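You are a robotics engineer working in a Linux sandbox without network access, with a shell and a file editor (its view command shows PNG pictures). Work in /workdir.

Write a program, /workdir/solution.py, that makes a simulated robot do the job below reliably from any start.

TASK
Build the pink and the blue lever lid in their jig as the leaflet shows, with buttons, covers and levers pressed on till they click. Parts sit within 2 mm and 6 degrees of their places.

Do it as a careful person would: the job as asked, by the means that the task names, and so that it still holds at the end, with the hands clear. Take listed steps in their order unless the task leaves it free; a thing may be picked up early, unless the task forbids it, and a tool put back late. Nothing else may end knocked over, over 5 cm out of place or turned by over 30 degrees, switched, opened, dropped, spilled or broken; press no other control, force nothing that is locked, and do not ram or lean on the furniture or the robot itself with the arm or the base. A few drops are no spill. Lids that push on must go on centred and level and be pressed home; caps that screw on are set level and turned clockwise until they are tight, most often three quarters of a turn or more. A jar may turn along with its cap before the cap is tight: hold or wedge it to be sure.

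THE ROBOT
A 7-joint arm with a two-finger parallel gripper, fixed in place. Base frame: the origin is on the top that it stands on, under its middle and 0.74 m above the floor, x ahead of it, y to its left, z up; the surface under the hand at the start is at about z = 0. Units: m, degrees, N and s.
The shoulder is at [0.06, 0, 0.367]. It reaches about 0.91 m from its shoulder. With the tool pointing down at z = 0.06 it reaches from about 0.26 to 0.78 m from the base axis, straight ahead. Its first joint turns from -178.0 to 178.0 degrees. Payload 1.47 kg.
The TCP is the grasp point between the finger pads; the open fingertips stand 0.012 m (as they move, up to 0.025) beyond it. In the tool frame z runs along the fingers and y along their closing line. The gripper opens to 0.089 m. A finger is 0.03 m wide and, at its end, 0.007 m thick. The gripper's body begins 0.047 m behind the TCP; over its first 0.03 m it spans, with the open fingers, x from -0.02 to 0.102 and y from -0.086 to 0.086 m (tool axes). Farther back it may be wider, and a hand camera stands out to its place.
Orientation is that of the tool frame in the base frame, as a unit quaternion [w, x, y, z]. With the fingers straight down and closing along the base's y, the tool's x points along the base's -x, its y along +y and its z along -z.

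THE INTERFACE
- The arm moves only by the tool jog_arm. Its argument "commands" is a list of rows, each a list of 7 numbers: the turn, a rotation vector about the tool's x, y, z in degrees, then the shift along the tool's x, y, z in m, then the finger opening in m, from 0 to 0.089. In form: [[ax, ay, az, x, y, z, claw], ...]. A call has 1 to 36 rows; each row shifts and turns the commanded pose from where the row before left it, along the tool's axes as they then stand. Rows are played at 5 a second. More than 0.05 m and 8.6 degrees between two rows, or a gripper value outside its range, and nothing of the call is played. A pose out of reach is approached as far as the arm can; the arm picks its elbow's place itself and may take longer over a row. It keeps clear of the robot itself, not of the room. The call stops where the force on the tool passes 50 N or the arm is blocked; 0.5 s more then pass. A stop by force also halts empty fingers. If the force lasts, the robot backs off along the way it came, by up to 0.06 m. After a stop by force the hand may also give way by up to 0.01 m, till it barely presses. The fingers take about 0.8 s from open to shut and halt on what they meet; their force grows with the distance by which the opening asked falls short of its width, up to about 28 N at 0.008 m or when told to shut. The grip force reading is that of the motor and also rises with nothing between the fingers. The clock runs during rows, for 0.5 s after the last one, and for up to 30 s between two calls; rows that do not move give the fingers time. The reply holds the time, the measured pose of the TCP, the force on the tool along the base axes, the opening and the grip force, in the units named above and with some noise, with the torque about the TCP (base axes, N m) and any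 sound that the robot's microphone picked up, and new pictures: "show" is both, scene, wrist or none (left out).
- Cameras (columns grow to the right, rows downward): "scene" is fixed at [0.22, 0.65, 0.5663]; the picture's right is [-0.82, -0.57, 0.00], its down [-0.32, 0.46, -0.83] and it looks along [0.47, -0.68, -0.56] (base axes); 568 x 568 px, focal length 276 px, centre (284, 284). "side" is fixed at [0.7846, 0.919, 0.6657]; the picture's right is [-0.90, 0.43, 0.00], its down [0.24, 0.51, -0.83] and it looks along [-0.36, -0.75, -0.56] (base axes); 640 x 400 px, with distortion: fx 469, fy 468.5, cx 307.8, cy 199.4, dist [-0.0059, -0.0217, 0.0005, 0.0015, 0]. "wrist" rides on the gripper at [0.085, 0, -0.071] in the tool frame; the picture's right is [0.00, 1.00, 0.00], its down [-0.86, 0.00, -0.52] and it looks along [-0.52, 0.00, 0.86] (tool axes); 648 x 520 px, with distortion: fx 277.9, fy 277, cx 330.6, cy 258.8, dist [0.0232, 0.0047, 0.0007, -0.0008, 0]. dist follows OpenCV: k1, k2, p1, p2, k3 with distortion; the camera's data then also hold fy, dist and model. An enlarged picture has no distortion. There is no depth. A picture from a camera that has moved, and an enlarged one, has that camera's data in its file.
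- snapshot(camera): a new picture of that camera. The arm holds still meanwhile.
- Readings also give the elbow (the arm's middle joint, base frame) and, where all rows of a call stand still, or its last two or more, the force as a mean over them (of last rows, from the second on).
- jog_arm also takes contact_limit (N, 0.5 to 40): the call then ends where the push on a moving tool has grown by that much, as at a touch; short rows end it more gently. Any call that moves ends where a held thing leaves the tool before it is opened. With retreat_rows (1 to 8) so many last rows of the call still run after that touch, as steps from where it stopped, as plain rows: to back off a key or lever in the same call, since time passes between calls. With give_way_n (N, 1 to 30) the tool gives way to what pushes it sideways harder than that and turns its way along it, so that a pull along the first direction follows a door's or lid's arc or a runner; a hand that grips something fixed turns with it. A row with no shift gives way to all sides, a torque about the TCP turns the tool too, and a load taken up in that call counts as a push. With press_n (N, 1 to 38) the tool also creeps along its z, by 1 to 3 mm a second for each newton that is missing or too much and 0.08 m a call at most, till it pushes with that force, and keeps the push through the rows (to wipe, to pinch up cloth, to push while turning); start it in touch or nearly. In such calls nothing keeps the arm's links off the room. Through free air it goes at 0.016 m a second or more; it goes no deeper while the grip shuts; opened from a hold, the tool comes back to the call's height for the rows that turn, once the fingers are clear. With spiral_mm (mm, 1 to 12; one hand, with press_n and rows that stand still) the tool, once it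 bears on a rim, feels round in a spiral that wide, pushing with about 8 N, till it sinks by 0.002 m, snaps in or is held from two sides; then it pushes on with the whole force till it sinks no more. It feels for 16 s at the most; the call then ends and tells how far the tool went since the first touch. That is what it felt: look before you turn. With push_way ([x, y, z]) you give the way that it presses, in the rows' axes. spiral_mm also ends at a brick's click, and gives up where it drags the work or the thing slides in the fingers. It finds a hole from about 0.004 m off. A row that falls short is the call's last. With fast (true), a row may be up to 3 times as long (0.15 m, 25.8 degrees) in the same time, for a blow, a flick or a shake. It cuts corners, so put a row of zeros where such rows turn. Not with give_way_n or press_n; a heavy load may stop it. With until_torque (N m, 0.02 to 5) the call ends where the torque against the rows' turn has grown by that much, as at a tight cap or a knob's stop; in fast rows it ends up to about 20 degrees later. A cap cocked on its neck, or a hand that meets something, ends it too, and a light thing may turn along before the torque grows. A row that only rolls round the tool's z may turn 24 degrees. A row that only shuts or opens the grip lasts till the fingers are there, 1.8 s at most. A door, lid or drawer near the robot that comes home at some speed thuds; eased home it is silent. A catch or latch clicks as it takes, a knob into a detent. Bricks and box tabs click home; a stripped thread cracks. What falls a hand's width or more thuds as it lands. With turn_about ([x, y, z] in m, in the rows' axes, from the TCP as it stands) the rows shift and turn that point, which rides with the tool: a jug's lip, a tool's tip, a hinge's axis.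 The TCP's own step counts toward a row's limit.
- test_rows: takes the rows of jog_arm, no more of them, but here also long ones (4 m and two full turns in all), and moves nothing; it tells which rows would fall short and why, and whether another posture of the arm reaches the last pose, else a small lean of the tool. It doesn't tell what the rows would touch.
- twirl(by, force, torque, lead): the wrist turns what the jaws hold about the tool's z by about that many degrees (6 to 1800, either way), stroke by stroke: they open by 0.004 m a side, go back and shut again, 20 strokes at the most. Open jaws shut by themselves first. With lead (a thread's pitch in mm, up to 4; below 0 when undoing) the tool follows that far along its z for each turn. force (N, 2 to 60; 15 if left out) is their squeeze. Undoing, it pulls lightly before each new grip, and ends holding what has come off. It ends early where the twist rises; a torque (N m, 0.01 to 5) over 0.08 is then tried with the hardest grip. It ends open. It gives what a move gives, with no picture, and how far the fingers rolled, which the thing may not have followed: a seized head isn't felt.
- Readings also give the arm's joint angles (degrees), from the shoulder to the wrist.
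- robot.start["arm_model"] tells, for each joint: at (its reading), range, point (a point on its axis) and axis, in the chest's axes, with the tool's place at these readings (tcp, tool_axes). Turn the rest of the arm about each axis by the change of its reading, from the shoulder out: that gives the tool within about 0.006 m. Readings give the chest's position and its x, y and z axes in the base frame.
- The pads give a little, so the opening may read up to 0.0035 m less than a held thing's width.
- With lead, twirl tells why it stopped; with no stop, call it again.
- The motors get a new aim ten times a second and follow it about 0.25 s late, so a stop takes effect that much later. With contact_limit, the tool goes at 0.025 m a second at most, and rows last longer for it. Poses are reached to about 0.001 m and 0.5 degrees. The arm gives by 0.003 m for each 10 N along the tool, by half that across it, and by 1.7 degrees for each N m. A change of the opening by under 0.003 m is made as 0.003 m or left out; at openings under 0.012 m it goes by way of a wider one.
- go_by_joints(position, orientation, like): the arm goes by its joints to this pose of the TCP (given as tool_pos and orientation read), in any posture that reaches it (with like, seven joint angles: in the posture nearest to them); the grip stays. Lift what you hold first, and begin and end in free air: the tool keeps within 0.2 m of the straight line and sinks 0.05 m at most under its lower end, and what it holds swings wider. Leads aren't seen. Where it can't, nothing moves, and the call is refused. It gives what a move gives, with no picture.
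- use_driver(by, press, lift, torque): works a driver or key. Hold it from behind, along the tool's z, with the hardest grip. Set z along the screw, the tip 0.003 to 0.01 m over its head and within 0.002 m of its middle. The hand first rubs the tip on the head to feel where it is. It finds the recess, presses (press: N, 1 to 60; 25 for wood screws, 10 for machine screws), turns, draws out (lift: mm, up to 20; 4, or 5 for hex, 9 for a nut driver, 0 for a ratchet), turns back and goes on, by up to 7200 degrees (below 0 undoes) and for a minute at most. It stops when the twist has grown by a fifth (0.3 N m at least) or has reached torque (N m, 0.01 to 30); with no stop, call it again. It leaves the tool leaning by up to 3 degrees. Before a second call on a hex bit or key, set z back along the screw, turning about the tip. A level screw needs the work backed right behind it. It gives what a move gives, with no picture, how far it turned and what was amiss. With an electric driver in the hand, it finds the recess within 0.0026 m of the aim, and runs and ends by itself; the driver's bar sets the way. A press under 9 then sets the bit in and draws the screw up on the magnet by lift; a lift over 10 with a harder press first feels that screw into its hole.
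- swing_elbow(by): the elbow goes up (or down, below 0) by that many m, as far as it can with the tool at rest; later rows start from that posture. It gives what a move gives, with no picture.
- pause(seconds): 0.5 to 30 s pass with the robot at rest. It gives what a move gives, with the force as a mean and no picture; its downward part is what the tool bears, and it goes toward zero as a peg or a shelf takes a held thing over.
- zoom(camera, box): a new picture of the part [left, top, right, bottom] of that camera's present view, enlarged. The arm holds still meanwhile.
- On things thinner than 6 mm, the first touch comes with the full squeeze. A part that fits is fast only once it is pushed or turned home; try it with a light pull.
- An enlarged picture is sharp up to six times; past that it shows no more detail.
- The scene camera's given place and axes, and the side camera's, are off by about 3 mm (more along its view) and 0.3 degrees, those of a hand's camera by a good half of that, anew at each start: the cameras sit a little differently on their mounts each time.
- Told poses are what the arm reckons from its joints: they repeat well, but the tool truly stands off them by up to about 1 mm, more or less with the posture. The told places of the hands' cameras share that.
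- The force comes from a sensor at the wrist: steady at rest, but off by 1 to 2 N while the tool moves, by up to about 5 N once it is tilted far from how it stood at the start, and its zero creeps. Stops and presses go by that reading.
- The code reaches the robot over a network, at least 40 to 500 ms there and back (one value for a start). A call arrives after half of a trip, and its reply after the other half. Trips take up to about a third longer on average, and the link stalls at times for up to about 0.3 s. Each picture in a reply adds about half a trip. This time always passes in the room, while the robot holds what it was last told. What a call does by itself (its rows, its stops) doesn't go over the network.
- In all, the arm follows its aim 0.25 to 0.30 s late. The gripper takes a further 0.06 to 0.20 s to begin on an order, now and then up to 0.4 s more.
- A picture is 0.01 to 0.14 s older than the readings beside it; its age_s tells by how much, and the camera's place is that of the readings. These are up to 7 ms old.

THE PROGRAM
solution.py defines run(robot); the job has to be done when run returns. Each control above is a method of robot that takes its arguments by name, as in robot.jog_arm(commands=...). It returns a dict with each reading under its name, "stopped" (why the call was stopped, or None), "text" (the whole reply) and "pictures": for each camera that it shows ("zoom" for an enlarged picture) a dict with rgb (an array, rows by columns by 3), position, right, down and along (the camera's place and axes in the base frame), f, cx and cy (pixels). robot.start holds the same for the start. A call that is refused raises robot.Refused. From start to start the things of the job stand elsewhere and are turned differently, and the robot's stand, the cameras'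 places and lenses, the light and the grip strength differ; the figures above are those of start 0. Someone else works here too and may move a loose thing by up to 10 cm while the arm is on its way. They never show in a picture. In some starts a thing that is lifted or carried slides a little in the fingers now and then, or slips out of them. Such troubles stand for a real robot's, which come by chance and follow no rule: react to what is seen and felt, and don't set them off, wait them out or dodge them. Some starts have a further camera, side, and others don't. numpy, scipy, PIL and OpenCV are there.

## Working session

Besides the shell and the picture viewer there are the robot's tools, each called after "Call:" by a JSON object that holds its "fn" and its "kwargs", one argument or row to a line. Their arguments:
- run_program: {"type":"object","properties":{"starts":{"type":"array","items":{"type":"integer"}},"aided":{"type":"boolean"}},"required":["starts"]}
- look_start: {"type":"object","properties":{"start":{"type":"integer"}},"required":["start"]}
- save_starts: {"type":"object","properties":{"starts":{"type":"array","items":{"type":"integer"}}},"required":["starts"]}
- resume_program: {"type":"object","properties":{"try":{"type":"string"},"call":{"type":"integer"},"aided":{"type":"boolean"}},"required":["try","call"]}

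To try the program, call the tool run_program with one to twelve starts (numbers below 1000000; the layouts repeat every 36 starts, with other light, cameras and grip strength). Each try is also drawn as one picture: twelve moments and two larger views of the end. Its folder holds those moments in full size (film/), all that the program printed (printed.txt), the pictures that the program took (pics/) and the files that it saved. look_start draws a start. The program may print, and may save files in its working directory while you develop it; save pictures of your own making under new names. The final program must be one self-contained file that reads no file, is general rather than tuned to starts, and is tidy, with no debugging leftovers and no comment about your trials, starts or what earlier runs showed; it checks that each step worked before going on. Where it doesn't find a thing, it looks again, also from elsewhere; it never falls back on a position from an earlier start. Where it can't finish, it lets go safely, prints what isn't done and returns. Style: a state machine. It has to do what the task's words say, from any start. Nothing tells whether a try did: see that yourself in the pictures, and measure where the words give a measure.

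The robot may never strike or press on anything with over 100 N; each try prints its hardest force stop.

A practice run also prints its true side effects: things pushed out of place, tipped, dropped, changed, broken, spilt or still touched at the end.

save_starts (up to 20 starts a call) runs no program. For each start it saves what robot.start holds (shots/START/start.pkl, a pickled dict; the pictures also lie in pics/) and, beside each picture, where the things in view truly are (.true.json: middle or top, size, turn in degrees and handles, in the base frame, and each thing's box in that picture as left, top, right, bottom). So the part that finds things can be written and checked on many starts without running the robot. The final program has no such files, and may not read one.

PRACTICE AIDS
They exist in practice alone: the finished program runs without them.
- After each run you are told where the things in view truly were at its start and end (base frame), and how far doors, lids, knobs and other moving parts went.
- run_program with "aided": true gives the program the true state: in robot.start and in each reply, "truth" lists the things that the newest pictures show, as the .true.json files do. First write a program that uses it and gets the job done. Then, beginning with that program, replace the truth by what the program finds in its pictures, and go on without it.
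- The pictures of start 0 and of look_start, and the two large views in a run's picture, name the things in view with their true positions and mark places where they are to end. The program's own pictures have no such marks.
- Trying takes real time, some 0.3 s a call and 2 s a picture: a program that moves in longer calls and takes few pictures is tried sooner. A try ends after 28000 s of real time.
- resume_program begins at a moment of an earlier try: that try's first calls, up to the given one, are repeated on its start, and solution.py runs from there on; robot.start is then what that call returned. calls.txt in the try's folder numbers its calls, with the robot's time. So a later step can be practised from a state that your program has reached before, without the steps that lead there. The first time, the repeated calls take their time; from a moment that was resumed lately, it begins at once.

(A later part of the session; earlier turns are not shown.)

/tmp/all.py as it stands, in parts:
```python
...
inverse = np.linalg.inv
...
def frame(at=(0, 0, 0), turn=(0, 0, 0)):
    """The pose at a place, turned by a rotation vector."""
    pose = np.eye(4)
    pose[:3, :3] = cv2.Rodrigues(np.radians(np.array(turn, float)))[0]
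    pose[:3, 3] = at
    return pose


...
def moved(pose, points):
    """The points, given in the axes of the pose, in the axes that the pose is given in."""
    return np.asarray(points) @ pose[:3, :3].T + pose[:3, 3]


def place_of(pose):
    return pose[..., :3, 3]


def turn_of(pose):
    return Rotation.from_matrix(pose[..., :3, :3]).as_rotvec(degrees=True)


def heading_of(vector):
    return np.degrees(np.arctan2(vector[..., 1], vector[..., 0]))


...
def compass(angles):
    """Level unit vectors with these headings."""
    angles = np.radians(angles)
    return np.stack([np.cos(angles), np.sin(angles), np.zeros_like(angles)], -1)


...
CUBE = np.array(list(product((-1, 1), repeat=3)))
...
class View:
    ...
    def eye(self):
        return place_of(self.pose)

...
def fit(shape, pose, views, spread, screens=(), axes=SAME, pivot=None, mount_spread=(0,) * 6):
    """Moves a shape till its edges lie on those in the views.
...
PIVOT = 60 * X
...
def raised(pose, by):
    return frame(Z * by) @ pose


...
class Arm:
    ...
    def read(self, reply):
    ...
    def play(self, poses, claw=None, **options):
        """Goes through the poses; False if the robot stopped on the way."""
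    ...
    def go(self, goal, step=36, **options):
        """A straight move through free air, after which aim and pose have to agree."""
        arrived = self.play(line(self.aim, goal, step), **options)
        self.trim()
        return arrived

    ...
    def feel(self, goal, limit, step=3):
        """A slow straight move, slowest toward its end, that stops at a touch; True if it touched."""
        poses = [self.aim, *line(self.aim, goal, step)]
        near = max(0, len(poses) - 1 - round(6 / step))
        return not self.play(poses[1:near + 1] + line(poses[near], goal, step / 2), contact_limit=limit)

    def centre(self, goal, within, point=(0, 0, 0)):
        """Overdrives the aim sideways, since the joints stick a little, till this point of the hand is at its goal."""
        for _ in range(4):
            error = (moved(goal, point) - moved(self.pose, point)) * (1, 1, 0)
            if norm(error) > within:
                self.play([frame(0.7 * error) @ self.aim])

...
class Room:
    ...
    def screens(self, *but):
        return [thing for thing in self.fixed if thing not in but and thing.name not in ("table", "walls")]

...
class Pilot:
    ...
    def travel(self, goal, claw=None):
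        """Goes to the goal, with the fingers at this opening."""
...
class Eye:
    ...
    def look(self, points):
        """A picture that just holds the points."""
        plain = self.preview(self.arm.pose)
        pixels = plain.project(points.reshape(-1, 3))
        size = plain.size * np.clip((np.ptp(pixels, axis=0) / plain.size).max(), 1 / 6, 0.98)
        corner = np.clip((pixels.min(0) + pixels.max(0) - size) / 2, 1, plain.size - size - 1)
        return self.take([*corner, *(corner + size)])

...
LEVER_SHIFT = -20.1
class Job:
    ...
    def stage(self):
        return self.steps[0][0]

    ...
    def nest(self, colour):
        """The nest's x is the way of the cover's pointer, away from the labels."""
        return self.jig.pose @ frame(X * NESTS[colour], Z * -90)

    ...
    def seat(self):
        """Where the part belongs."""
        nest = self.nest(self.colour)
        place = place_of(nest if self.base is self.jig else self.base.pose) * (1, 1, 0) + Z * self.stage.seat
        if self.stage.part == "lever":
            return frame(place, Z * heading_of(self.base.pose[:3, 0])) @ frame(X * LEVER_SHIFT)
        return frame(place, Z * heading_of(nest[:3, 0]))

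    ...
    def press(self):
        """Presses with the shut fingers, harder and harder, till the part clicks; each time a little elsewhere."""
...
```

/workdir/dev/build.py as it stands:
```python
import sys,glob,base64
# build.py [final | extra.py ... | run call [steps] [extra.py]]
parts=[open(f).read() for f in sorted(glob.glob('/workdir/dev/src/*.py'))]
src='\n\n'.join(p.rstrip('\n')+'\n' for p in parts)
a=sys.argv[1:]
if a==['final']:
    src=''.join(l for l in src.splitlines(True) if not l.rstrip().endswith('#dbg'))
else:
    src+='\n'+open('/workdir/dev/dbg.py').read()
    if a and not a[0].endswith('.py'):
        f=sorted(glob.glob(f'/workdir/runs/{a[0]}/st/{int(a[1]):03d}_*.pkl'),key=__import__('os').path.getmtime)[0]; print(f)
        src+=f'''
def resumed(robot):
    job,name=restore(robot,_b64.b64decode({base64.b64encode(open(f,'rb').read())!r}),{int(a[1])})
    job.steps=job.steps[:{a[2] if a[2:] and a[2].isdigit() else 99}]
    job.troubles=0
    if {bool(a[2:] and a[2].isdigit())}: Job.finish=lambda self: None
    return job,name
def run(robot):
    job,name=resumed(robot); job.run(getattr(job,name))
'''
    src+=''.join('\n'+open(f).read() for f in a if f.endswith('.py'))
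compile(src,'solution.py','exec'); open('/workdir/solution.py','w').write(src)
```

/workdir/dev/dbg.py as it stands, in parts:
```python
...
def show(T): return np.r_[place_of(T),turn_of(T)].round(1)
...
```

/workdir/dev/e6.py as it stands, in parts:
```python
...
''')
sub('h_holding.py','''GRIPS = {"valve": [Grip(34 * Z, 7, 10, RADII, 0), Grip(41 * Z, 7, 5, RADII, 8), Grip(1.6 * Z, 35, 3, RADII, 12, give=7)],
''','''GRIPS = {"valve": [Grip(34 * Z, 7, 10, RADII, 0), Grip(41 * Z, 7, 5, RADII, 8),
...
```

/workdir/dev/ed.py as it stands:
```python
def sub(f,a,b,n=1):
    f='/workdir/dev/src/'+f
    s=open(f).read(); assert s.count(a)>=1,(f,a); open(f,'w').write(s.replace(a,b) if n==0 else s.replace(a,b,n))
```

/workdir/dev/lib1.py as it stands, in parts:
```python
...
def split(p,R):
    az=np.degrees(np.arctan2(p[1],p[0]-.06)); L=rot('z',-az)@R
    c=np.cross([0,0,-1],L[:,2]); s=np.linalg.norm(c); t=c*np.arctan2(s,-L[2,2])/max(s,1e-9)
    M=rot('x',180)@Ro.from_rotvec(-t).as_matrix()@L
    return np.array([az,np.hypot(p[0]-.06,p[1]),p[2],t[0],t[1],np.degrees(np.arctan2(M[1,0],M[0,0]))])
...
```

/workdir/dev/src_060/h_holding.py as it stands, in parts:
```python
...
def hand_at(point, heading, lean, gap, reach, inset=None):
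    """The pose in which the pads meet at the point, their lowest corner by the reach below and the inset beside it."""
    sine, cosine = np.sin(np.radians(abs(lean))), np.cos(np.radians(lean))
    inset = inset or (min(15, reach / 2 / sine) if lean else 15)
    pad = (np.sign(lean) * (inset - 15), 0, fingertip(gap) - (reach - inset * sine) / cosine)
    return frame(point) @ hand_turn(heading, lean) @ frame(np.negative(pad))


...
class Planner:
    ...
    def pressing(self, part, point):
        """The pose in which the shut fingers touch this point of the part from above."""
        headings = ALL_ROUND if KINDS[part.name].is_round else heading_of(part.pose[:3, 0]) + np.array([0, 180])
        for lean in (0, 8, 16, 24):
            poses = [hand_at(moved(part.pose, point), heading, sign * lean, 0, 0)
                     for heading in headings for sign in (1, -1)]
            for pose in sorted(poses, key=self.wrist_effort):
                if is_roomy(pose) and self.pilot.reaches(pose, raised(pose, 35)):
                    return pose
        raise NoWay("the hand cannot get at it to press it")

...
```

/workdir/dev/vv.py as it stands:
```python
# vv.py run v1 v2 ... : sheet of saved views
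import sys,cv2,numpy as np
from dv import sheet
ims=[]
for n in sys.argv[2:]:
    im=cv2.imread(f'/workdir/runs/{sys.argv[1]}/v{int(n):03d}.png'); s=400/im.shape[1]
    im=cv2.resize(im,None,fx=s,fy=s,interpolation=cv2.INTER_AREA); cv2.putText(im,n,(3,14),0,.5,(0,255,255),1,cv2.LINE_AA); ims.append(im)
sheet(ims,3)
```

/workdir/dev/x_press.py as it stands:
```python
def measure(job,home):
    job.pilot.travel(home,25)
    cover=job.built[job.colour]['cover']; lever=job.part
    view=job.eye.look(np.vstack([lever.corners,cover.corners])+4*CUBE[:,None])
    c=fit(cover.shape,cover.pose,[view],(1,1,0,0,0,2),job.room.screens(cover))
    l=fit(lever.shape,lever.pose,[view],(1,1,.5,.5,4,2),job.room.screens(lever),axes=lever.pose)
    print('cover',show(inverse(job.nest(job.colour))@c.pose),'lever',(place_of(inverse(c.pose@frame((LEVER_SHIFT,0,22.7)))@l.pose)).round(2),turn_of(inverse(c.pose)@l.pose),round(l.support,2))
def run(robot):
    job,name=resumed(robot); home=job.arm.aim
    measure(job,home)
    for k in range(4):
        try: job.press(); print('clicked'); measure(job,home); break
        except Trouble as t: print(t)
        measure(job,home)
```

View /tmp/a.png

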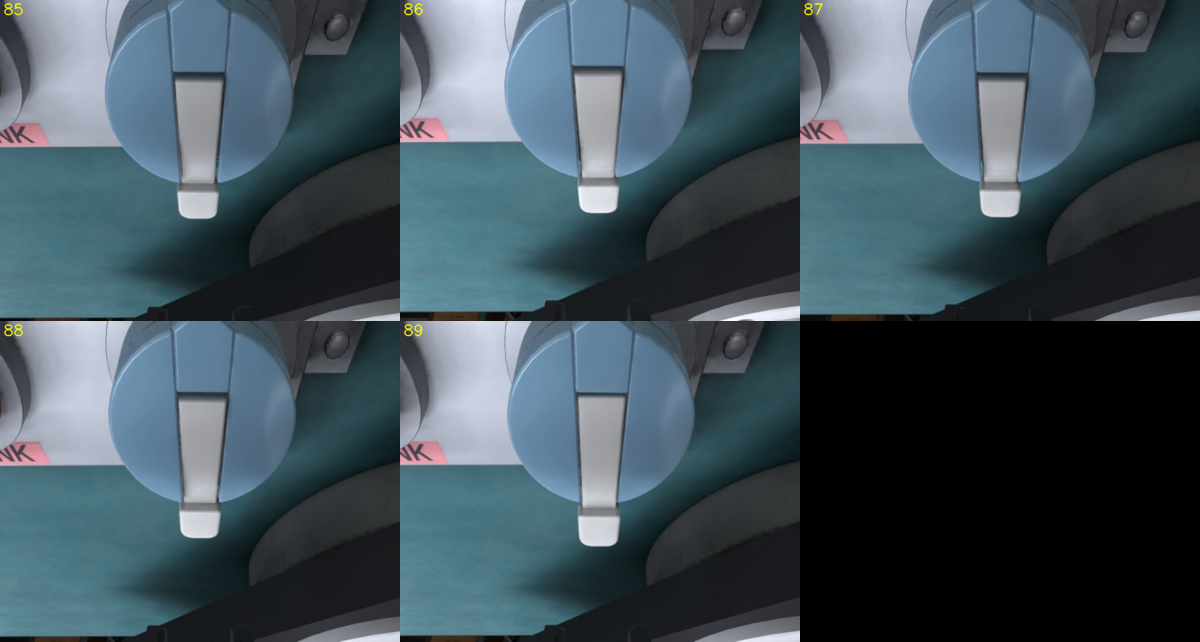

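```bash
cd /workdir/dev; python3 - <<'EOF'
from ed import sub
sub('h_holding.py', '''            poses = [hand_at(moved(part.pose, point), heading, sign * lean, 0, 0)
''', '''            poses = [hand_at(moved(part.pose, point), heading, sign * lean, 0, 0, 3.5 if lean else 15)
''')
EOF
python3 build.py 064_start95 567 x_press.py; for r in ../runs/0{40,43,58,60,63,64}_*; do awk -v r=$(basename $r) '/STATE press/{f=1;p=$3} f&&/^   t/{l=$0} /^pressed/{gsub(/[\[\]]/," ",l); split(l,a," "); lean=sqrt(a[5]^2+a[6]^2); if(lean>4) printf "%s %s lean %.0f %s\n", r,p,lean,$0; f=0}' $r/log.txt; done
```

```text
/workdir/runs/064_start95/st/567_press.pkl
040_start56 button lean 15 pressed 1 force 25.8 [ 0.8 -1.2  0.8]
040_start56 cover lean 16 pressed 1 force 18.3 [ 0.9 -0.4  2. ]
040_start56 lever lean 16 pressed 1 force 23.7 [ 0.5  0.1 -0.3]
040_start57 button lean 16 pressed 1 force 12.7 [-0.8  1.2  0.8]
040_start57 cover lean 16 pressed 1 force 18.5 [ 0.9 -0.1  1.6]
040_start57 lever lean 16 pressed 1 force 23.2 [ 0.6  1.2 -0.4]
043_start59 button lean 24 pressed 1 force 25.7 [ 1.  -0.   0.7]
043_start59 cover lean 24 pressed 1 force 16.2 [2.1 0.1 2.8]
043_start59 lever lean 24 pressed 1 force 17.4 [ 0.5  1.  -0.9]
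058_start77 button lean 16 pressed 1 force 16.8 [-0.  -0.9  0.6]
058_start77 cover lean 16 pressed 1 force 18.5 [0.5 0.1 1.4]
058_start77 lever lean 16 pressed 1 force 25.8 [ 0.3 -0.2 -0.6]
058_start79 button lean 16 pressed 1 force 23.7 [ 1.  -0.7  1. ]
058_start79 cover lean 16 pressed 1 force 20.8 [ 0.6 -0.7  1.8]
058_start79 lever lean 16 pressed 1 force 11.7 [ 0.4  0.7 -0.6]
060_start92 button lean 16 pressed 1 force 28.8 [ 0.5 -0.5  1.1]
060_start92 cover lean 16 pressed 1 force 10.6 [ 1.4 -0.4  1.7]
060_start92 lever lean 15 pressed 0 force 36.6 [ 0.7  1.6 -0.9]
060_start92 lever lean 15 pressed 0 force 43.4 [ 0.4  1.  -0.6]
060_start92 lever lean 15 pressed 0 force 46.7 [ 0.6  1.  -0.4]
060_start92 lever lean 16 pressed 1 force 27.1 [ 1.2  0.8 -0.6]
060_start93 button lean 7 pressed 1 force 25.3 [ 1.6 -0.3  0.9]
060_start93 cover lean 16 pressed 1 force 18.5 [-0.3  0.2  1.7]
060_start93 lever lean 16 pressed 1 force 23.7 [-0.1  0.2 -0.5]
063_start95 button lean 24 pressed 1 force 26.5 [ 1.8 -0.7  0.8]
063_start95 cover lean 24 pressed 1 force 15.8 [2.1 0.2 2.7]
064_start113 button lean 16 pressed 1 force 25.5 [-0.9  0.3  0.8]
064_start113 cover lean 16 pressed 1 force 23.9 [ 0.4 -0.5  2. ]
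064_start113 lever lean 15 pressed 1 force 30.9 [-0.   1.1 -0.6]
064_start115 button lean 7 pressed 1 force 19.2 [1.5 0.  0.7]
064_start115 cover lean 16 pressed 1 force 21.6 [ 1.  -0.4  1.8]
064_start115 lever lean 16 pressed 1 force 31.6 [ 0.3  0.5 -0.7]
064_start95 button lean 24 pressed 1 force 28.9 [ 1.3 -0.6  0.7]
064_start95 cover lean 24 pressed 1 force 13.7 [2.5 0.1 3.1]
064_start95 lever lean 24 pressed 0 force 35.1 [ 1.1  0.9 -1.2]
064_start95 lever lean 24 pressed 0 force 39.5 [ 1.4  1.  -1.4]
064_start95 lever lean 24 pressed 0 force 47.7 [ 1.   1.5 -1.1]
064_start95 lever lean 24 pressed 1 force 43.4 [ 0.7  0.5 -0.5]
```

Call:
{"fn": "resume_program", "kwargs": {
  "try": "064_start95",
  "call": 567
}}

```text
start 95: the program ran to its end; ended at 1068 s after 79 calls; force stops 0; side effects: none; picture: runs/066_start95/film.png
truly, at the start (base frame, m): lid valve middle [0.505, 0.128, 0.023], turned 26.0 degrees; valve seal middle [0.416, 0.317, 0.006], turned 9.0 degrees; lid stopper middle [0.414, 0.197, 0.012], turned -63.0 degrees; valve spring middle [0.594, 0.085, 0.008], turned -151.0 degrees; lid valve middle [0.3, -0.065, 0.023], turned -110.0 degrees; valve seal middle [0.286, -0.156, 0.006], turned -88.0 degrees; lid stopper middle [0.385, -0.038, 0.012], turned -59.0 degrees; valve spring middle [0.243, -0.099, 0.008], turned 173.0 degrees; valve button middle [0.632, 0.227, 0.006], turned -70.0 degrees; lid cover middle [0.449, 0.018, 0.014], turned -132.0 degrees; lid lever middle [0.361, 0.025, 0.005], turned -127.0 degrees; valve button middle [0.21, -0.375, 0.006], turned 122.0 degrees; lid cover middle [0.184, -0.196, 0.014], turned 69.0 degrees; lid lever middle [0.169, -0.11, 0.005], turned -121.0 degrees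; leaflet middle [0.492, -0.172, 0.133], turned -136.0 degrees
truly, at the end (base frame, m): lid stopper middle [0.305, 0.071, 0.032], turned -77.0 degrees; lid stopper middle [0.225, -0.007, 0.032], turned -71.0 degrees; lid cover middle [0.306, 0.07, 0.052], turned -45.0 degrees; lid lever middle [0.291, 0.085, 0.063], turned -45.0 degrees; lid cover middle [0.227, -0.009, 0.052], turned -48.0 degrees; lid lever middle [0.212, 0.008, 0.061], turned -48.0 degrees; leaflet middle [0.492, -0.172, 0.133], turned -136.0 degrees
cover [ 0.2  1.  38.5  0.   0.  -2. ] lever [ 2.4  0.1 -0.4] [ 0.1 -3.2  0.6] 0.51
it did not click
cover [-0.6 -0.5 38.5  0.   0.  -1.8] lever [ 2.6  0.4 -0.2] [ 0.1 -3.6 -0.4] 0.44
it did not click
cover [-0.4 -0.5 38.5  0.   0.  -2.2] lever [ 2.4  0.2 -0.5] [ 0.1 -3.3  0.2] 0.49
it did not click
cover [ 0.5  0.2 38.5  0.   0.  -3.7] lever [ 2.4  0.3 -0.5] [ 0.2 -3.4  0.2] 0.53
it did not click
cover [-0.6 -0.8 38.5  0.   0.  -3.6] lever [3.1 1.  0.2] [ 0.3 -4.3  0.7] 0.46
```

```bash
cd /workdir/dev; cp src_060/h_holding.py src/h_holding.py; cat > x_press.py <<'EOF'
def measure(job,home):
    job.pilot.travel(home,25)
    cover=job.built[job.colour]['cover']; lever=job.part
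    view=job.eye.look(np.vstack([lever.corners,cover.corners])+4*CUBE[:,None])
    c=fit(cover.shape,cover.pose,[view],(1,1,0,0,0,2),job.room.screens(cover))
    l=fit(lever.shape,lever.pose,[view],(1,1,.5,.5,4,2),job.room.screens(lever),axes=lever.pose)
    print('cover',show(inverse(job.nest(job.colour))@c.pose),'lever',(place_of(inverse(c.pose@frame((LEVER_SHIFT,0,22.7)))@l.pose)).round(2),turn_of(inverse(c.pose)@l.pose),round(l.support,2))
def run(robot):
    job,name=resumed(robot); arm=job.arm; part=job.part
    point=np.array((27,0,3.6))
    touch=job.planner.pressing(part,point)
    print('hand in lever axes\n',(inverse(part.pose)@touch).round(2))
    job.pilot.travel(raised(touch,20),0); arm.centre(touch,.8); idle=arm.force
    spot=moved(part.pose,point)
    def shots():
        job.eye.look(spot+22*CUBE)
        print('corner',moved(inverse(part.pose)@arm.pose@inverse(touch),spot).round(1),'F',(part.pose[:3,:3].T@(arm.force-idle)).round(1),arm.clicks)
    arm.go(raised(arm.aim,-12)); shots()
    arm.feel(raised(arm.aim,-14),3); shots()
    for k in range(10):
        push=arm.force-idle
        arm.play([frame((0.12*push[0],0.12*push[1],-1.3))@arm.aim])
        if k in (3,9): shots()
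    arm.go(raised(touch,35))
EOF
python3 build.py 064_start95 567 x_press.py
```

```text
/workdir/runs/064_start95/st/567_press.pkl
```

Call:
{"fn": "resume_program", "kwargs": {
  "try": "064_start95",
  "call": 567
}}

```text
start 95: the program ran to its end; ended at 988 s after 24 calls; force stops 0; side effects: none; picture: runs/067_start95/film.png
truly, at the start (base frame, m): lid valve middle [0.505, 0.128, 0.023], turned 26.0 degrees; valve seal middle [0.416, 0.317, 0.006], turned 9.0 degrees; lid stopper middle [0.414, 0.197, 0.012], turned -63.0 degrees; valve spring middle [0.594, 0.085, 0.008], turned -151.0 degrees; lid valve middle [0.3, -0.065, 0.023], turned -110.0 degrees; valve seal middle [0.286, -0.156, 0.006], turned -88.0 degrees; lid stopper middle [0.385, -0.038, 0.012], turned -59.0 degrees; valve spring middle [0.243, -0.099, 0.008], turned 173.0 degrees; valve button middle [0.632, 0.227, 0.006], turned -70.0 degrees; lid cover middle [0.449, 0.018, 0.014], turned -132.0 degrees; lid lever middle [0.361, 0.025, 0.005], turned -127.0 degrees; valve button middle [0.21, -0.375, 0.006], turned 122.0 degrees; lid cover middle [0.184, -0.196, 0.014], turned 69.0 degrees; lid lever middle [0.169, -0.11, 0.005], turned -121.0 degrees; leaflet middle [0.492, -0.172, 0.133], turned -136.0 degrees
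truly, at the end (base frame, m): lid stopper middle [0.305, 0.071, 0.032], turned -77.0 degrees; lid stopper middle [0.227, -0.007, 0.032], turned -69.0 degrees; lid cover middle [0.306, 0.07, 0.052], turned -45.0 degrees; lid lever middle [0.291, 0.085, 0.063], turned -45.0 degrees; lid cover middle [0.228, -0.008, 0.052], turned -45.0 degrees; lid lever middle [0.213, 0.007, 0.063], turned -45.0 degrees; leaflet middle [0.492, -0.172, 0.133], turned -136.0 degrees
hand in lever axes
 [[ 0.   1.   0.  27. ]
 [ 0.9 -0.  -0.4 -3.9]
 [-0.4  0.  -0.9 31.8]
 [ 0.   0.   0.   1. ]]
corner [27.7  0.1 11.6] F [0.  0.2 0.3] 5
corner [27.8 -0.2  5.7] F [-0.1  0.1  1.1] 5
corner [28.2  0.5  4.3] F [ 1.2 -3.5 15.7] 6
corner [28.5  0.7  3.9] F [-4.2 -4.7 47.9] 6
```

```bash
cd /workdir/dev; python3 vv.py 067_start95 85 86 87 88; grep "^   t" ../runs/067_start95/log.txt | sed 's/  */ /g; s/J \[[^]]*\]//' | cut -c1-110 | tail -18; grep -A22 "call 567" ../runs/064_start95/log.txt | sed 's/  */ /g; s/J \[[^]]*\]//' | cut -c1-110 | head -16
```

```text
 t968.0 [ -5.5 172. 112.7 -18.2 15.7 49.2]  F [ 0.3 1.2 -0.3] g0.0 
 t969.0 [ -5.4 172.7 100.8 -18.1 15.7 49.1]  F [0.5 1.4 0. ] g0.0 
 t970.2 [ -5.4 172.4 101. -18.1 15.7 49.1]  F [0.4 1.3 0. ] g0.0 
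 t972.1 [ -5.5 172.3 95. -18.1 15.7 49.2]  F [0.3 1.3 1.1] g0.0 stopped in row 4: the force on the tool change
 t973.4 [ -5.5 172.3 95.1 -18.1 15.7 49.2]  F [0.4 1.3 0.8] g0.0 
 t974.8 [ -5.4 173.1 94.5 -18.2 15.7 49.1]  F [0.2 1.1 3.8] g0.0 
 t975.7 [ -5.4 173.3 94.4 -18.2 15.6 49.1]  F [-0.1 1.4 7.1] g0.0 
 t976.7 [ -5.4 173.1 93.8 -18.2 15.7 49.1]  F [-1.7 -0.1 11.2] g0.0 snap 
 t977.6 [ -5.4 173. 93.7 -18.4 15.5 49.1]  F [-1.4 -2.2 15.4] g0.0 
 t978.9 [ -5.4 173. 93.7 -18.2 15.5 49. ]  F [-1.4 -2.1 15.4] g0.0 
 t980.2 [ -5.4 173.1 93.6 -18.2 15.7 49. ]  F [-3.2 0.6 20. ] g0.0 
 t981.2 [ -5.4 173.1 93.5 -18. 15.5 49.1]  F [-3.9 1.1 27.4] g0.0 
 t982.1 [ -5.4 173.1 93.5 -18.2 15.4 49.1]  F [-3.9 -2.4 31.6] g0.0 
 t983.1 [ -5.5 173.1 93.4 -18. 15.4 49.1]  F [-4.6 1.4 35.5] g0.0 
 t984.0 [ -5.4 173.1 93.4 -18.3 15.3 49.1]  F [-4.5 -2. 39.4] g0.0 
 t985.0 [ -5.5 173.2 93.3 -18. 15.2 49.3]  F [-5.9 0.9 47.3] g0.0 
 t986.2 [ -5.5 173.2 93.3 -18. 15.2 49.3]  F [-6. 1. 47.6] g0.0 
 t987.8 [ -5.3 171.7 127.9 -18.1 15.6 49. ]  F [ 0.3 1.2 -0.2] g0.0 
STATE press lever blue 1031 s call 567
 t962.5 [ 10.5 300.8 141.4 26. 18.1 -55.6]  F [-0.1 0.3 0.6] g0.0 
 t964.4 [ -5.4 300.1 142.3 -18.2 15.8 49. ]  F [0.3 1.4 0.1] g0.0 
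 t966.0 [ -5.3 171.9 113.1 -18.2 15.6 49. ]  F [-0.1 0.9 0.1] g0.0 
 t968.4 [ -5.2 173.5 94.8 -18.2 15.9 48.8]  F [0.3 1.1 1.7] g0.0 stopped in row 9: the force on the tool chang
 t969.4 [ -5.2 173.1 94.6 -18.1 15.8 48.8]  F [0.5 1.5 3.1] g0.0 
 t970.3 [ -5.1 173.4 94.2 -18.1 15.8 48.8]  F [-0.2 1.6 7.3] g0.0 
 t971.3 [ -5.1 173.4 94. -18.1 15.8 48.8]  F [-1.2 1.3 11.5] g0.0 
 t972.3 [ -5.2 173.5 94. -18. 15.8 48.8]  F [-2. 1. 15.8] g0.0 
 t973.2 [ -5.1 173.5 93.8 -18.2 15.7 48.8]  F [-2.7 -3.3 23.7] g0.0 
 t974.2 [ -5.2 173.5 93.8 -18.1 15.7 48.8]  F [-3.6 0.3 27.8] g0.0 
 t975.1 [ -5.2 173.5 93.7 -18.1 15.7 48.8]  F [-4.6 0.4 32.1] g0.0 
 t976.1 [ -5.1 173.5 93.7 -18.1 15.5 48.8]  F [-3.3 -2.2 35.2] g0.0 
pressed 0 force 35.1 [ 1.1 0.9 -1.2]
 t977.3 [ -5.4 172.8 127.4 -18.2 15.7 49.1]  F [ 0.4 1.2 -0.3] g0.0 
TROUBLE it did not click 
```

View /tmp/a.png

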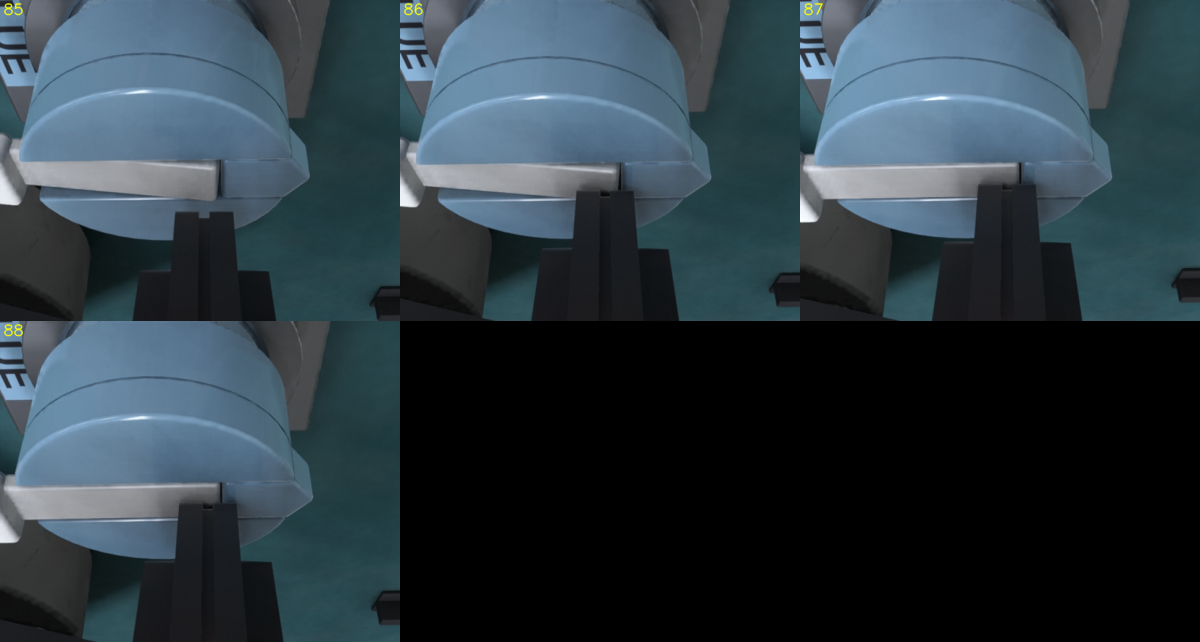

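```bash
cd /workdir/dev; cat > x_press.py <<'EOF'
POINT=(22,0,3.6)
def measure(job,home):
    job.pilot.travel(home,25)
    cover=job.built[job.colour]['cover']; lever=job.part
    view=job.eye.look(np.vstack([lever.corners,cover.corners])+4*CUBE[:,None])
    c=fit(cover.shape,cover.pose,[view],(1,1,0,0,0,2),job.room.screens(cover))
    l=fit(lever.shape,lever.pose,[view],(1,1,.5,.5,4,2),job.room.screens(lever),axes=lever.pose)
    print('cover',show(inverse(job.nest(job.colour))@c.pose),'lever',(place_of(inverse(c.pose@frame((LEVER_SHIFT,0,22.7)))@l.pose)).round(2),turn_of(inverse(c.pose)@l.pose),round(l.support,2))
def run(robot):
    job,name=resumed(robot); home=job.arm.aim
    job.steps[0]=(job.stage._replace(pressed_at=POINT),job.colour)
    measure(job,home)
    for k in range(4):
        try: job.press(); print('clicked',k); break
        except Trouble as t: print(t)
EOF
python3 build.py 064_start95 567 x_press.py
```

```text
/workdir/runs/064_start95/st/567_press.pkl
```

Call:
{"fn": "resume_program", "kwargs": {
  "try": "064_start95",
  "call": 567
}}

```text
start 95: the program ran to its end; ended at 984 s after 16 calls; force stops 0; side effects: none; picture: runs/068_start95/film.png
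truly, at the start (base frame, m): lid valve middle [0.505, 0.128, 0.023], turned 26.0 degrees; valve seal middle [0.416, 0.317, 0.006], turned 9.0 degrees; lid stopper middle [0.414, 0.197, 0.012], turned -63.0 degrees; valve spring middle [0.594, 0.085, 0.008], turned -151.0 degrees; lid valve middle [0.3, -0.065, 0.023], turned -110.0 degrees; valve seal middle [0.286, -0.156, 0.006], turned -88.0 degrees; lid stopper middle [0.385, -0.038, 0.012], turned -59.0 degrees; valve spring middle [0.243, -0.099, 0.008], turned 173.0 degrees; valve button middle [0.632, 0.227, 0.006], turned -70.0 degrees; lid cover middle [0.449, 0.018, 0.014], turned -132.0 degrees; lid lever middle [0.361, 0.025, 0.005], turned -127.0 degrees; valve button middle [0.21, -0.375, 0.006], turned 122.0 degrees; lid cover middle [0.184, -0.196, 0.014], turned 69.0 degrees; lid lever middle [0.169, -0.11, 0.005], turned -121.0 degrees; leaflet middle [0.492, -0.172, 0.133], turned -136.0 degrees
truly, at the end (base frame, m): lid stopper middle [0.305, 0.071, 0.032], turned -77.0 degrees; lid stopper middle [0.227, -0.007, 0.032], turned -69.0 degrees; lid cover middle [0.306, 0.07, 0.052], turned -45.0 degrees; lid lever middle [0.291, 0.085, 0.063], turned -45.0 degrees; lid cover middle [0.228, -0.008, 0.052], turned -46.0 degrees; lid lever middle [0.213, 0.007, 0.063], turned -46.0 degrees; leaflet middle [0.492, -0.172, 0.133], turned -136.0 degrees
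cover [ 0.2  1.  38.5  0.   0.  -2. ] lever [ 2.4  0.1 -0.4] [ 0.1 -3.2  0.6] 0.51
clicked 0
```

```bash
cd /workdir/dev; grep pressed ../runs/068_start95/log.txt; python3 build.py 060_start92 468 x_press.py
```

```text
pressed 1 force 34.3 [ 1.2  0.8 -0.3]
/workdir/runs/060_start92/st/468_press.pkl
```

Call:
{"fn": "resume_program", "kwargs": {
  "try": "060_start92",
  "call": 468
}}

```text
start 92: the program ran to its end; ended at 712 s after 58 calls; force stops 0; side effects: none; picture: runs/069_start92/film.png
truly, at the start (base frame, m): lid valve middle [0.749, 0.262, 0.023], turned -123.0 degrees; valve seal middle [0.455, 0.161, 0.006], turned -52.0 degrees; lid stopper middle [0.198, 0.183, 0.012], turned 169.0 degrees; valve spring middle [0.373, 0.322, 0.008], turned 35.0 degrees; lid valve middle [0.273, -0.148, 0.023], turned -75.0 degrees; valve seal middle [0.138, -0.169, 0.006], turned 28.0 degrees; lid stopper middle [0.372, -0.03, 0.012], turned -57.0 degrees; valve spring middle [0.257, -0.091, 0.008], turned 113.0 degrees; valve button middle [0.534, 0.089, 0.006], turned 165.0 degrees; lid cover middle [0.504, 0.386, 0.014], turned 13.0 degrees; lid lever middle [0.671, 0.132, 0.005], turned -168.0 degrees; valve button middle [0.295, -0.274, 0.006], turned -118.0 degrees; lid cover middle [0.134, -0.344, 0.014], turned -2.0 degrees; lid lever middle [0.19, -0.266, 0.006], turned 142.0 degrees; leaflet middle [0.519, -0.142, 0.133], turned -133.0 degrees
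truly, at the end (base frame, m): lid valve middle [0.261, 0.028, 0.035], turned -67.0 degrees; valve seal middle [0.34, 0.106, 0.022], turned -55.0 degrees; lid stopper middle [0.339, 0.106, 0.032], turned 133.0 degrees; valve spring middle [0.261, 0.028, 0.041], turned -4.0 degrees; lid valve middle [0.34, 0.106, 0.035], turned -21.0 degrees; valve seal middle [0.261, 0.028, 0.022], turned 103.0 degrees; lid stopper middle [0.261, 0.028, 0.032], turned 15.0 degrees; valve spring middle [0.34, 0.106, 0.041], turned 163.0 degrees; valve button middle [0.34, 0.106, 0.056], turned -179.0 degrees; lid cover middle [0.341, 0.105, 0.052], turned -46.0 degrees; lid lever middle [0.326, 0.12, 0.063], turned -45.0 degrees; valve button middle [0.261, 0.028, 0.056], turned -31.0 degrees; lid cover middle [0.262, 0.027, 0.052], turned -46.0 degrees; lid lever middle [0.248, 0.042, 0.063], turned -47.0 degrees; leaflet middle [0.519, -0.142, 0.133], turned -133.0 degrees
cover [ 1.   0.4 38.5  0.   0.  -1. ] lever [ 1.3 -0.  -0.8] [ 0.1 -6.4  0.9] 0.62
it did not click
it did not click
it did not click
clicked 3
```

```bash
cd /workdir/dev; cat > x_press.py <<'EOF'
def run(robot):
    job,name=resumed(robot); arm=job.arm; part=job.part
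    def wrench():
        r=robot.pause(seconds=1); arm.read(r); return np.array(r.get('mean force',r['wrist_force'])),np.array(r['ft_torque'])*1000
    for point in ((27,2,3.6),(27,0,3.6),(27,-2,3.6),(27,-4,3.6)):
        point=np.array(point); before=arm.clicks
        touch=job.planner.pressing(part,point)
        job.pilot.travel(raised(touch,20),0); arm.centre(touch,.8); idle=arm.force
        F0,T0=np.mean([wrench() for _ in range(3)],0)
        spot=moved(part.pose,point); R=part.pose[:3,:3].T
        arm.feel(raised(arm.aim,-26),3)
        for k in range(9):
            push=arm.force-idle
            arm.play([frame((0.12*push[0],0.12*push[1],-1.3))@arm.aim])
            if k%2==0 and k or arm.clicks>before:
                F,T=np.mean([wrench() for _ in range(2)],0); F=R@(F-F0); T=R@(T-T0)
                tcp=place_of(inverse(part.pose)@arm.pose); dz=4-tcp[2]
                cop=tcp[:2]+np.array([(dz*F[0]-T[1])/F[2],(T[0]+dz*F[1])/F[2]])
                print(point[:2],'corner',moved(inverse(part.pose)@arm.pose@inverse(touch),spot).round(1),'F',F.round(1),'cop',cop.round(1),arm.clicks-before)
            if arm.clicks>before: break
        arm.go(raised(touch,35))
        if arm.clicks>before: break
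    print((inverse(part.pose)@touch).round(1)[:3,0])
EOF
python3 build.py 060_start92 468 x_press.py
```

```text
/workdir/runs/060_start92/st/468_press.pkl
```

Call:
{"fn": "resume_program", "kwargs": {
  "try": "060_start92",
  "call": 468
}}

```text
start 92: the program ran to its end; ended at 741 s after 66 calls; force stops 0; side effects: none; picture: runs/070_start92/film.png
truly, at the start (base frame, m): lid valve middle [0.749, 0.262, 0.023], turned -123.0 degrees; valve seal middle [0.455, 0.161, 0.006], turned -52.0 degrees; lid stopper middle [0.198, 0.183, 0.012], turned 169.0 degrees; valve spring middle [0.373, 0.322, 0.008], turned 35.0 degrees; lid valve middle [0.273, -0.148, 0.023], turned -75.0 degrees; valve seal middle [0.138, -0.169, 0.006], turned 28.0 degrees; lid stopper middle [0.372, -0.03, 0.012], turned -57.0 degrees; valve spring middle [0.257, -0.091, 0.008], turned 113.0 degrees; valve button middle [0.534, 0.089, 0.006], turned 165.0 degrees; lid cover middle [0.504, 0.386, 0.014], turned 13.0 degrees; lid lever middle [0.671, 0.132, 0.005], turned -168.0 degrees; valve button middle [0.295, -0.274, 0.006], turned -118.0 degrees; lid cover middle [0.134, -0.344, 0.014], turned -2.0 degrees; lid lever middle [0.19, -0.266, 0.006], turned 142.0 degrees; leaflet middle [0.519, -0.142, 0.133], turned -133.0 degrees
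truly, at the end (base frame, m): lid stopper middle [0.339, 0.106, 0.032], turned 133.0 degrees; lid stopper middle [0.261, 0.029, 0.032], turned 17.0 degrees; lid cover middle [0.341, 0.105, 0.052], turned -46.0 degrees; lid lever middle [0.326, 0.12, 0.063], turned -45.0 degrees; lid cover middle [0.263, 0.028, 0.052], turned -44.0 degrees; lid lever middle [0.247, 0.043, 0.063], turned -44.0 degrees; leaflet middle [0.519, -0.142, 0.133], turned -133.0 degrees
[27.  2.] corner [27.8  3.5  4.7] F [-0.1 -1.1 10.3] cop [29.7  5.8] 0
[27.  2.] corner [27.9  3.8  4.5] F [-3.2 -2.3 21.3] cop [28.7  3.8] 0
[27.  2.] corner [27.9  3.8  4.4] F [-3.2 -3.3 28.8] cop [28.7  3.7] 0
[27.  2.] corner [27.9  3.9  4.2] F [-2.8 -4.3 35.6] cop [28.4  4.1] 0
[27.  0.] corner [27.6  1.   5. ] F [-0.  -1.9 10.3] cop [30.5  3.6] 0
[27.  0.] corner [28.   1.1  4.7] F [-3.5 -3.  21.4] cop [29.5  2. ] 0
[27.  0.] corner [28.1  1.1  4.5] F [-2.9 -3.  27.7] cop [30.2  1.8] 0
[27.  0.] corner [28.2  1.3  4.2] F [-2.8 -4.  34.6] cop [29.6  1.8] 0
[27. -2.] corner [28.1 -1.6  4.9] F [ 0.9 -1.9 10.7] cop [25.4 -3.5] 0
[27. -2.] corner [28.3 -1.3  4.6] F [-0.4 -4.8 22. ] cop [26.6 -3. ] 0
[27. -2.] corner [28.6 -1.4  4. ] F [-1.8 -2.8 23.2] cop [29.7 -2.4] 1
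[ 0.   1.  -0.3]
```

```bash
cd /workdir/dev; python3 - <<'EOF'
from ed import sub
sub('h_holding.py', '''        """The pose in which the shut fingers touch this point of the part from above."""
''', '''        """The pose for the shut fingers to press this point of the part; under load they slide outward a little."""
        spot = moved(part.pose, point) - 2 * compass(heading_of(part.middle - PIVOT))
''')
sub('h_holding.py', '''            poses = [hand_at(moved(part.pose, point), heading, sign * lean, 0, 0)
                     for heading in headings for sign in (1, -1)]
''', '''            poses = [hand_at(spot, heading, sign * lean, 0, 0) for heading in headings for sign in (1, -1)]
''')
EOF
cat > x_press.py <<'EOF'
def run(robot):
    job,name=resumed(robot)
    for k in range(4):
        try: job.press(); print('clicked',k); break
        except Trouble as t: print(t)
EOF
python3 build.py 060_start92 468 x_press.py
```

```text
/workdir/runs/060_start92/st/468_press.pkl
```

Call:
{"fn": "resume_program", "kwargs": {
  "try": "060_start92",
  "call": 468
}}

```text
start 92: the program ran to its end; ended at 679 s after 23 calls; force stops 0; side effects: none; picture: runs/071_start92/film.png
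truly, at the start (base frame, m): lid valve middle [0.749, 0.262, 0.023], turned -123.0 degrees; valve seal middle [0.455, 0.161, 0.006], turned -52.0 degrees; lid stopper middle [0.198, 0.183, 0.012], turned 169.0 degrees; valve spring middle [0.373, 0.322, 0.008], turned 35.0 degrees; lid valve middle [0.273, -0.148, 0.023], turned -75.0 degrees; valve seal middle [0.138, -0.169, 0.006], turned 28.0 degrees; lid stopper middle [0.372, -0.03, 0.012], turned -57.0 degrees; valve spring middle [0.257, -0.091, 0.008], turned 113.0 degrees; valve button middle [0.534, 0.089, 0.006], turned 165.0 degrees; lid cover middle [0.504, 0.386, 0.014], turned 13.0 degrees; lid lever middle [0.671, 0.132, 0.005], turned -168.0 degrees; valve button middle [0.295, -0.274, 0.006], turned -118.0 degrees; lid cover middle [0.134, -0.344, 0.014], turned -2.0 degrees; lid lever middle [0.19, -0.266, 0.006], turned 142.0 degrees; leaflet middle [0.519, -0.142, 0.133], turned -133.0 degrees
truly, at the end (base frame, m): lid stopper middle [0.339, 0.106, 0.032], turned 133.0 degrees; lid stopper middle [0.262, 0.028, 0.032], turned 17.0 degrees; lid cover middle [0.341, 0.105, 0.052], turned -46.0 degrees; lid lever middle [0.326, 0.12, 0.063], turned -45.0 degrees; lid cover middle [0.264, 0.027, 0.052], turned -44.0 degrees; lid lever middle [0.248, 0.042, 0.063], turned -44.0 degrees; leaflet middle [0.519, -0.142, 0.133], turned -133.0 degrees
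it did not click
clicked 1
```

```bash
cd /workdir/dev; grep pressed ../runs/071_start92/log.txt; python3 build.py 064_start95 567 x_press.py
```

```text
pressed 0 force 35.2 [-0.7  0.9 -0.2]
pressed 1 force 22.2 [ 0.   0.3 -0.2]
/workdir/runs/064_start95/st/567_press.pkl
```

Call:
{"fn": "resume_program", "kwargs": {
  "try": "064_start95",
  "call": 567
}}

```text
start 95: the program ran to its end; ended at 974 s after 8 calls; force stops 0; side effects: none; picture: runs/072_start95/film.png
truly, at the start (base frame, m): lid valve middle [0.505, 0.128, 0.023], turned 26.0 degrees; valve seal middle [0.416, 0.317, 0.006], turned 9.0 degrees; lid stopper middle [0.414, 0.197, 0.012], turned -63.0 degrees; valve spring middle [0.594, 0.085, 0.008], turned -151.0 degrees; lid valve middle [0.3, -0.065, 0.023], turned -110.0 degrees; valve seal middle [0.286, -0.156, 0.006], turned -88.0 degrees; lid stopper middle [0.385, -0.038, 0.012], turned -59.0 degrees; valve spring middle [0.243, -0.099, 0.008], turned 173.0 degrees; valve button middle [0.632, 0.227, 0.006], turned -70.0 degrees; lid cover middle [0.449, 0.018, 0.014], turned -132.0 degrees; lid lever middle [0.361, 0.025, 0.005], turned -127.0 degrees; valve button middle [0.21, -0.375, 0.006], turned 122.0 degrees; lid cover middle [0.184, -0.196, 0.014], turned 69.0 degrees; lid lever middle [0.169, -0.11, 0.005], turned -121.0 degrees; leaflet middle [0.492, -0.172, 0.133], turned -136.0 degrees
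truly, at the end (base frame, m): lid stopper middle [0.305, 0.071, 0.032], turned -77.0 degrees; lid stopper middle [0.227, -0.006, 0.032], turned -68.0 degrees; lid cover middle [0.306, 0.07, 0.052], turned -45.0 degrees; lid lever middle [0.291, 0.085, 0.063], turned -45.0 degrees; lid cover middle [0.228, -0.007, 0.052], turned -45.0 degrees; lid lever middle [0.213, 0.008, 0.063], turned -45.0 degrees; leaflet middle [0.492, -0.172, 0.133], turned -136.0 degrees
clicked 0
```

```bash
cd /workdir/dev; grep pressed ../runs/072_start95/log.txt; python3 - <<'EOF'
import glob,re,collections
import numpy as np
rows=[]
for d in sorted(sum((glob.glob(f'/workdir/runs/{a}*') for a in ('040','043','058','060','063','064')),[])):
    cur=None
    for l in open(d+'/log.txt'):
        w=l.split(); N=lambda:[float(x) for x in re.findall(r'-?\d+\.?\d*',l)]
        if l.startswith('STATE') and len(w)>4: cur=w[2]
        elif l.startswith('   t'): t=N()
        elif cur=='lever':
            if l.startswith('held'): held=N()
            if l.startswith('insert'): ins=N(); lean=np.hypot(t[4],t[5])
            elif l.startswith('seated'): seat=N(); first=True
            elif l.startswith('pressed') and first:
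                first=False; rows.append((lean,ins[1],ins[2],seat[0],seat[1],seat[4],int(w[1]),float(w[3])))
R=np.array(rows); np.set_printoptions(precision=1,suppress=True)
print('lean height insx seatx seaty tilt click force')
print(R[R[:,0]>5]); V=R[R[:,0]<=5]; print(len(V),V.mean(0),V.std(0)); print(V[np.argsort(V[:,3])][[0,1,2,-6,-5,-4,-3,-2,-1]])
EOF
```

```text
pressed 1 force 11.3 [ 0.6  1.7 -1.1]
lean height insx seatx seaty tilt click force
[[13.6 60.6 -0.4  0.   0.3 -7.6  1.  22.5]
 [ 6.9 62.3 -0.8 -0.9  0.1 -5.7  1.  20.1]
 [18.  61.1 -0.5  0.9  0.1 -7.   1.  12.7]
 [ 6.2 62.5 -0.4  0.4  0.5 -8.4  1.  24.7]
 [ 6.  62.  -0.7 -0.   0.7 -1.7  1.  13.7]
 [ 5.1 62.6 -0.6 -0.1  0.8 -8.5  1.  27.3]
 [ 5.7 62.6 -1.   0.6 -0.1 -4.9  1.  29.2]
 [ 5.4 62.8 -1.3  0.9 -0.4 -0.5  1.  17.8]
 [ 5.7 61.8 -0.4 -0.2 -0.1 -1.1  1.  26.5]
 [ 5.1 62.3 -1.   0.  -0.  -8.   1.  21.3]
 [ 5.2 62.1 -0.7  0.  -0.6 -1.1  1.  16.7]
 [ 5.2 61.9 -1.1  0.  -0.7 -1.5  1.  24. ]
 [33.2 61.4 -0.4  0.7  0.5 -6.4  1.  23.7]
 [ 6.6 61.9 -1.3 -0.1 -0.1 -8.9  1.  16.5]
 [18.2 60.6 -1.1  1.2 -0.5 -5.   1.  23.2]
 [ 5.9 62.4  0.2  0.9  0.4 -0.6  1.  27.6]
 [27.2 60.6 -0.3  0.8 -0.3 -6.8  1.  17.4]
 [ 5.2 62.2 -1.1  0.1  0.3 -1.2  1.  25.8]
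 [ 5.2 61.6 -0.2  0.7  0.3 -8.6  1.  18.8]
 [ 6.3 62.6 -0.9 -0.8 -0.8 -6.6  1.  27.3]
 [ 5.1 61.8 -0.9  0.1  0.5 -9.1  1.  18.8]
 [ 5.1 62.3 -1.  -0.   0.7 -1.3  1.  21.4]
 [ 5.5 62.3  0.2 -1.  -0.1 -6.2  1.  11.3]
 [18.5 61.2 -1.  -0.9  0.8 -4.3  1.  26.4]
 [ 5.  62.2 -1.1  0.7 -0.7 -7.5  1.  22.4]
 [ 5.8 62.4 -0.  -1.1 -0.3 -6.1  1.  14.1]
 [ 5.5 62.  -0.2  1.3  1.1 -5.3  1.  24.6]
 [ 6.  62.9 -0.2 -0.6  0.2 -5.4  1.  19.5]
 [ 8.4 62.6 -0.7  0.3 -0.  -8.4  1.  24.7]
 [ 6.  63.4  0.1  0.8  0.5 -7.6  1.  17.6]
 [ 5.1 62.2 -0.1  0.5 -0.  -1.2  1.  25.8]
 [ 5.1 62.  -1.1  0.2  0.4 -8.9  1.  27.6]
 [ 7.  62.  -0.8 -1.5 -0.6 -6.2  1.  26.1]
 [37.2 61.4 -0.9  0.7  0.1 -6.3  1.  25.8]
 [ 5.  62.7 -0.3 -0.3  0.3 -3.8  1.  18.8]
 [22.2 62.  -1.2  0.1 -0.5 -7.8  1.  11.7]
 [ 5.3 62.7 -0.5  0.8 -0.7 -0.3  1.  21. ]
 [ 5.2 62.2 -0.9  0.   0.3 -1.1  1.  28. ]
 [ 5.3 62.2 -0.6  0.8 -0.3 -7.5  1.  20.2]
 [ 8.  62.6 -0.5  0.8  0.2 -0.9  1.  25. ]
 [ 8.9 62.  -0.8  0.9  0.1 -8.4  1.  27. ]
 [ 5.  62.4 -0.8  0.4 -0.5 -8.6  1.  19.2]
 [ 6.1 62.1 -0.  -0.7 -0.8 -6.7  1.  15.6]
 [ 5.1 62.2 -0.6  0.3  0.2 -1.9  1.  22.8]
 [18.9 60.8 -0.2  1.3 -0.9 -7.2  1.  18.6]
 [ 5.6 62.5 -0.5  0.3  0.8 -0.9  1.  24.8]
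 [ 5.1 62.  -0.6  0.2  0.5 -1.1  1.  28.2]
 [ 5.5 62.1 -0.4 -1.  -0.8 -6.7  1.  23. ]
 [ 6.5 62.3 -0.3 -0.8 -0.8 -6.1  1.  22.4]
 [32.9 61.  -0.7  1.   0.5 -6.4  0.  36.6]
 [ 5.6 62.1  0.   0.7  0.6 -2.4  1.  20.4]
 [18.2 61.2 -0.2  1.1  0.2 -6.6  1.  23.7]
 [ 5.1 61.8 -0.9  0.3 -0.5 -8.9  1.  13.1]
 [ 5.1 61.8 -0.5  0.3 -0.3 -1.1  1.  23.1]
 [ 5.1 62.1  0.2 -0.3 -0.  -4.8  0.  39. ]
 [ 5.3 62.  -0.6  0.4  0.4 -8.3  1.  31.5]
 [ 8.8 61.5 -1.1  0.9 -0.3 -5.6  1.  17.1]
 [ 6.1 62.   0.1  0.4 -1.3 -6.3  1.  16.9]
 [ 7.2 62.6 -0.3  0.7 -1.1 -8.6  1.  26.1]
 [ 5.1 62.4 -0.7 -0.1 -0.7 -1.8  1.  15.9]
 [ 5.5 62.7 -0.3 -0.4 -0.5 -6.5  1.  22.7]
 [ 5.5 62.6 -0.2 -0.3  0.9 -4.2  1.  14.5]
 [ 5.7 62.6  0.2  1.  -0.2 -7.5  1.  22.8]
 [19.2 62.2 -0.6 -1.  -0.8 -5.1  1.  11.4]
 [15.9 61.2 -0.4 -0.3  0.3 -5.   1.  19.8]
 [ 7.4 62.3  0.2  0.1 -0.8 -1.9  1.  13.3]
 [ 5.  62.7 -0.2  1.2 -0.7 -0.8  1.  25.2]
 [ 5.8 62.2 -1.4  0.3 -0.1 -5.3  1.  26.5]
 [ 7.3 62.9 -0.3  0.6  0.1 -8.5  1.  26.6]
 [ 5.1 62.5 -0.7  0.8 -0.3 -8.   1.  18.4]
 [ 6.5 63.6 -0.5 -0.4 -0.4 -6.3  1.  26.2]
 [33.1 60.6 -0.6  1.2  0.5 -5.6  1.  30.9]
 [ 7.5 62.3 -0.9 -0.2  0.2 -1.7  1.  12.7]
 [ 5.  62.6 -0.8  0.8 -0.6 -1.8  1.  18.1]
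 [18.8 61.3 -0.1  1.1  0.2 -6.6  1.  31.6]
 [31.6 60.7 -0.9  0.8  1.  -3.4  0.  35.1]]
61 [ 4.1 62.  -0.7  0.3  0.1 -6.   1.  22.1] [1.  0.8 0.4 0.6 0.6 2.6 0.1 5. ]
[[ 2.8 62.3 -0.6 -1.2 -0.3 -5.8  1.  28.3]
 [ 2.2 61.8 -0.3 -1.1 -0.4 -5.5  0.  35.6]
 [ 4.2 62.3 -1.1 -1.1  1.  -5.9  1.  31. ]
 [ 0.6 59.8 -0.9  1.   0.3 -7.5  1.  24. ]
 [ 4.6 62.1 -0.5  1.1  0.7 -8.2  1.  14.2]
 [ 4.4 61.5 -0.4  1.1  0.3 -9.   1.  25.5]
 [ 3.7 62.6 -0.5  1.2  1.  -8.   1.  25.6]
 [ 4.9 62.  -0.1  1.3 -0.4 -7.7  1.  22.6]
 [ 4.6 61.7 -0.6  1.4 -0.9 -7.6  1.  16.3]]
```

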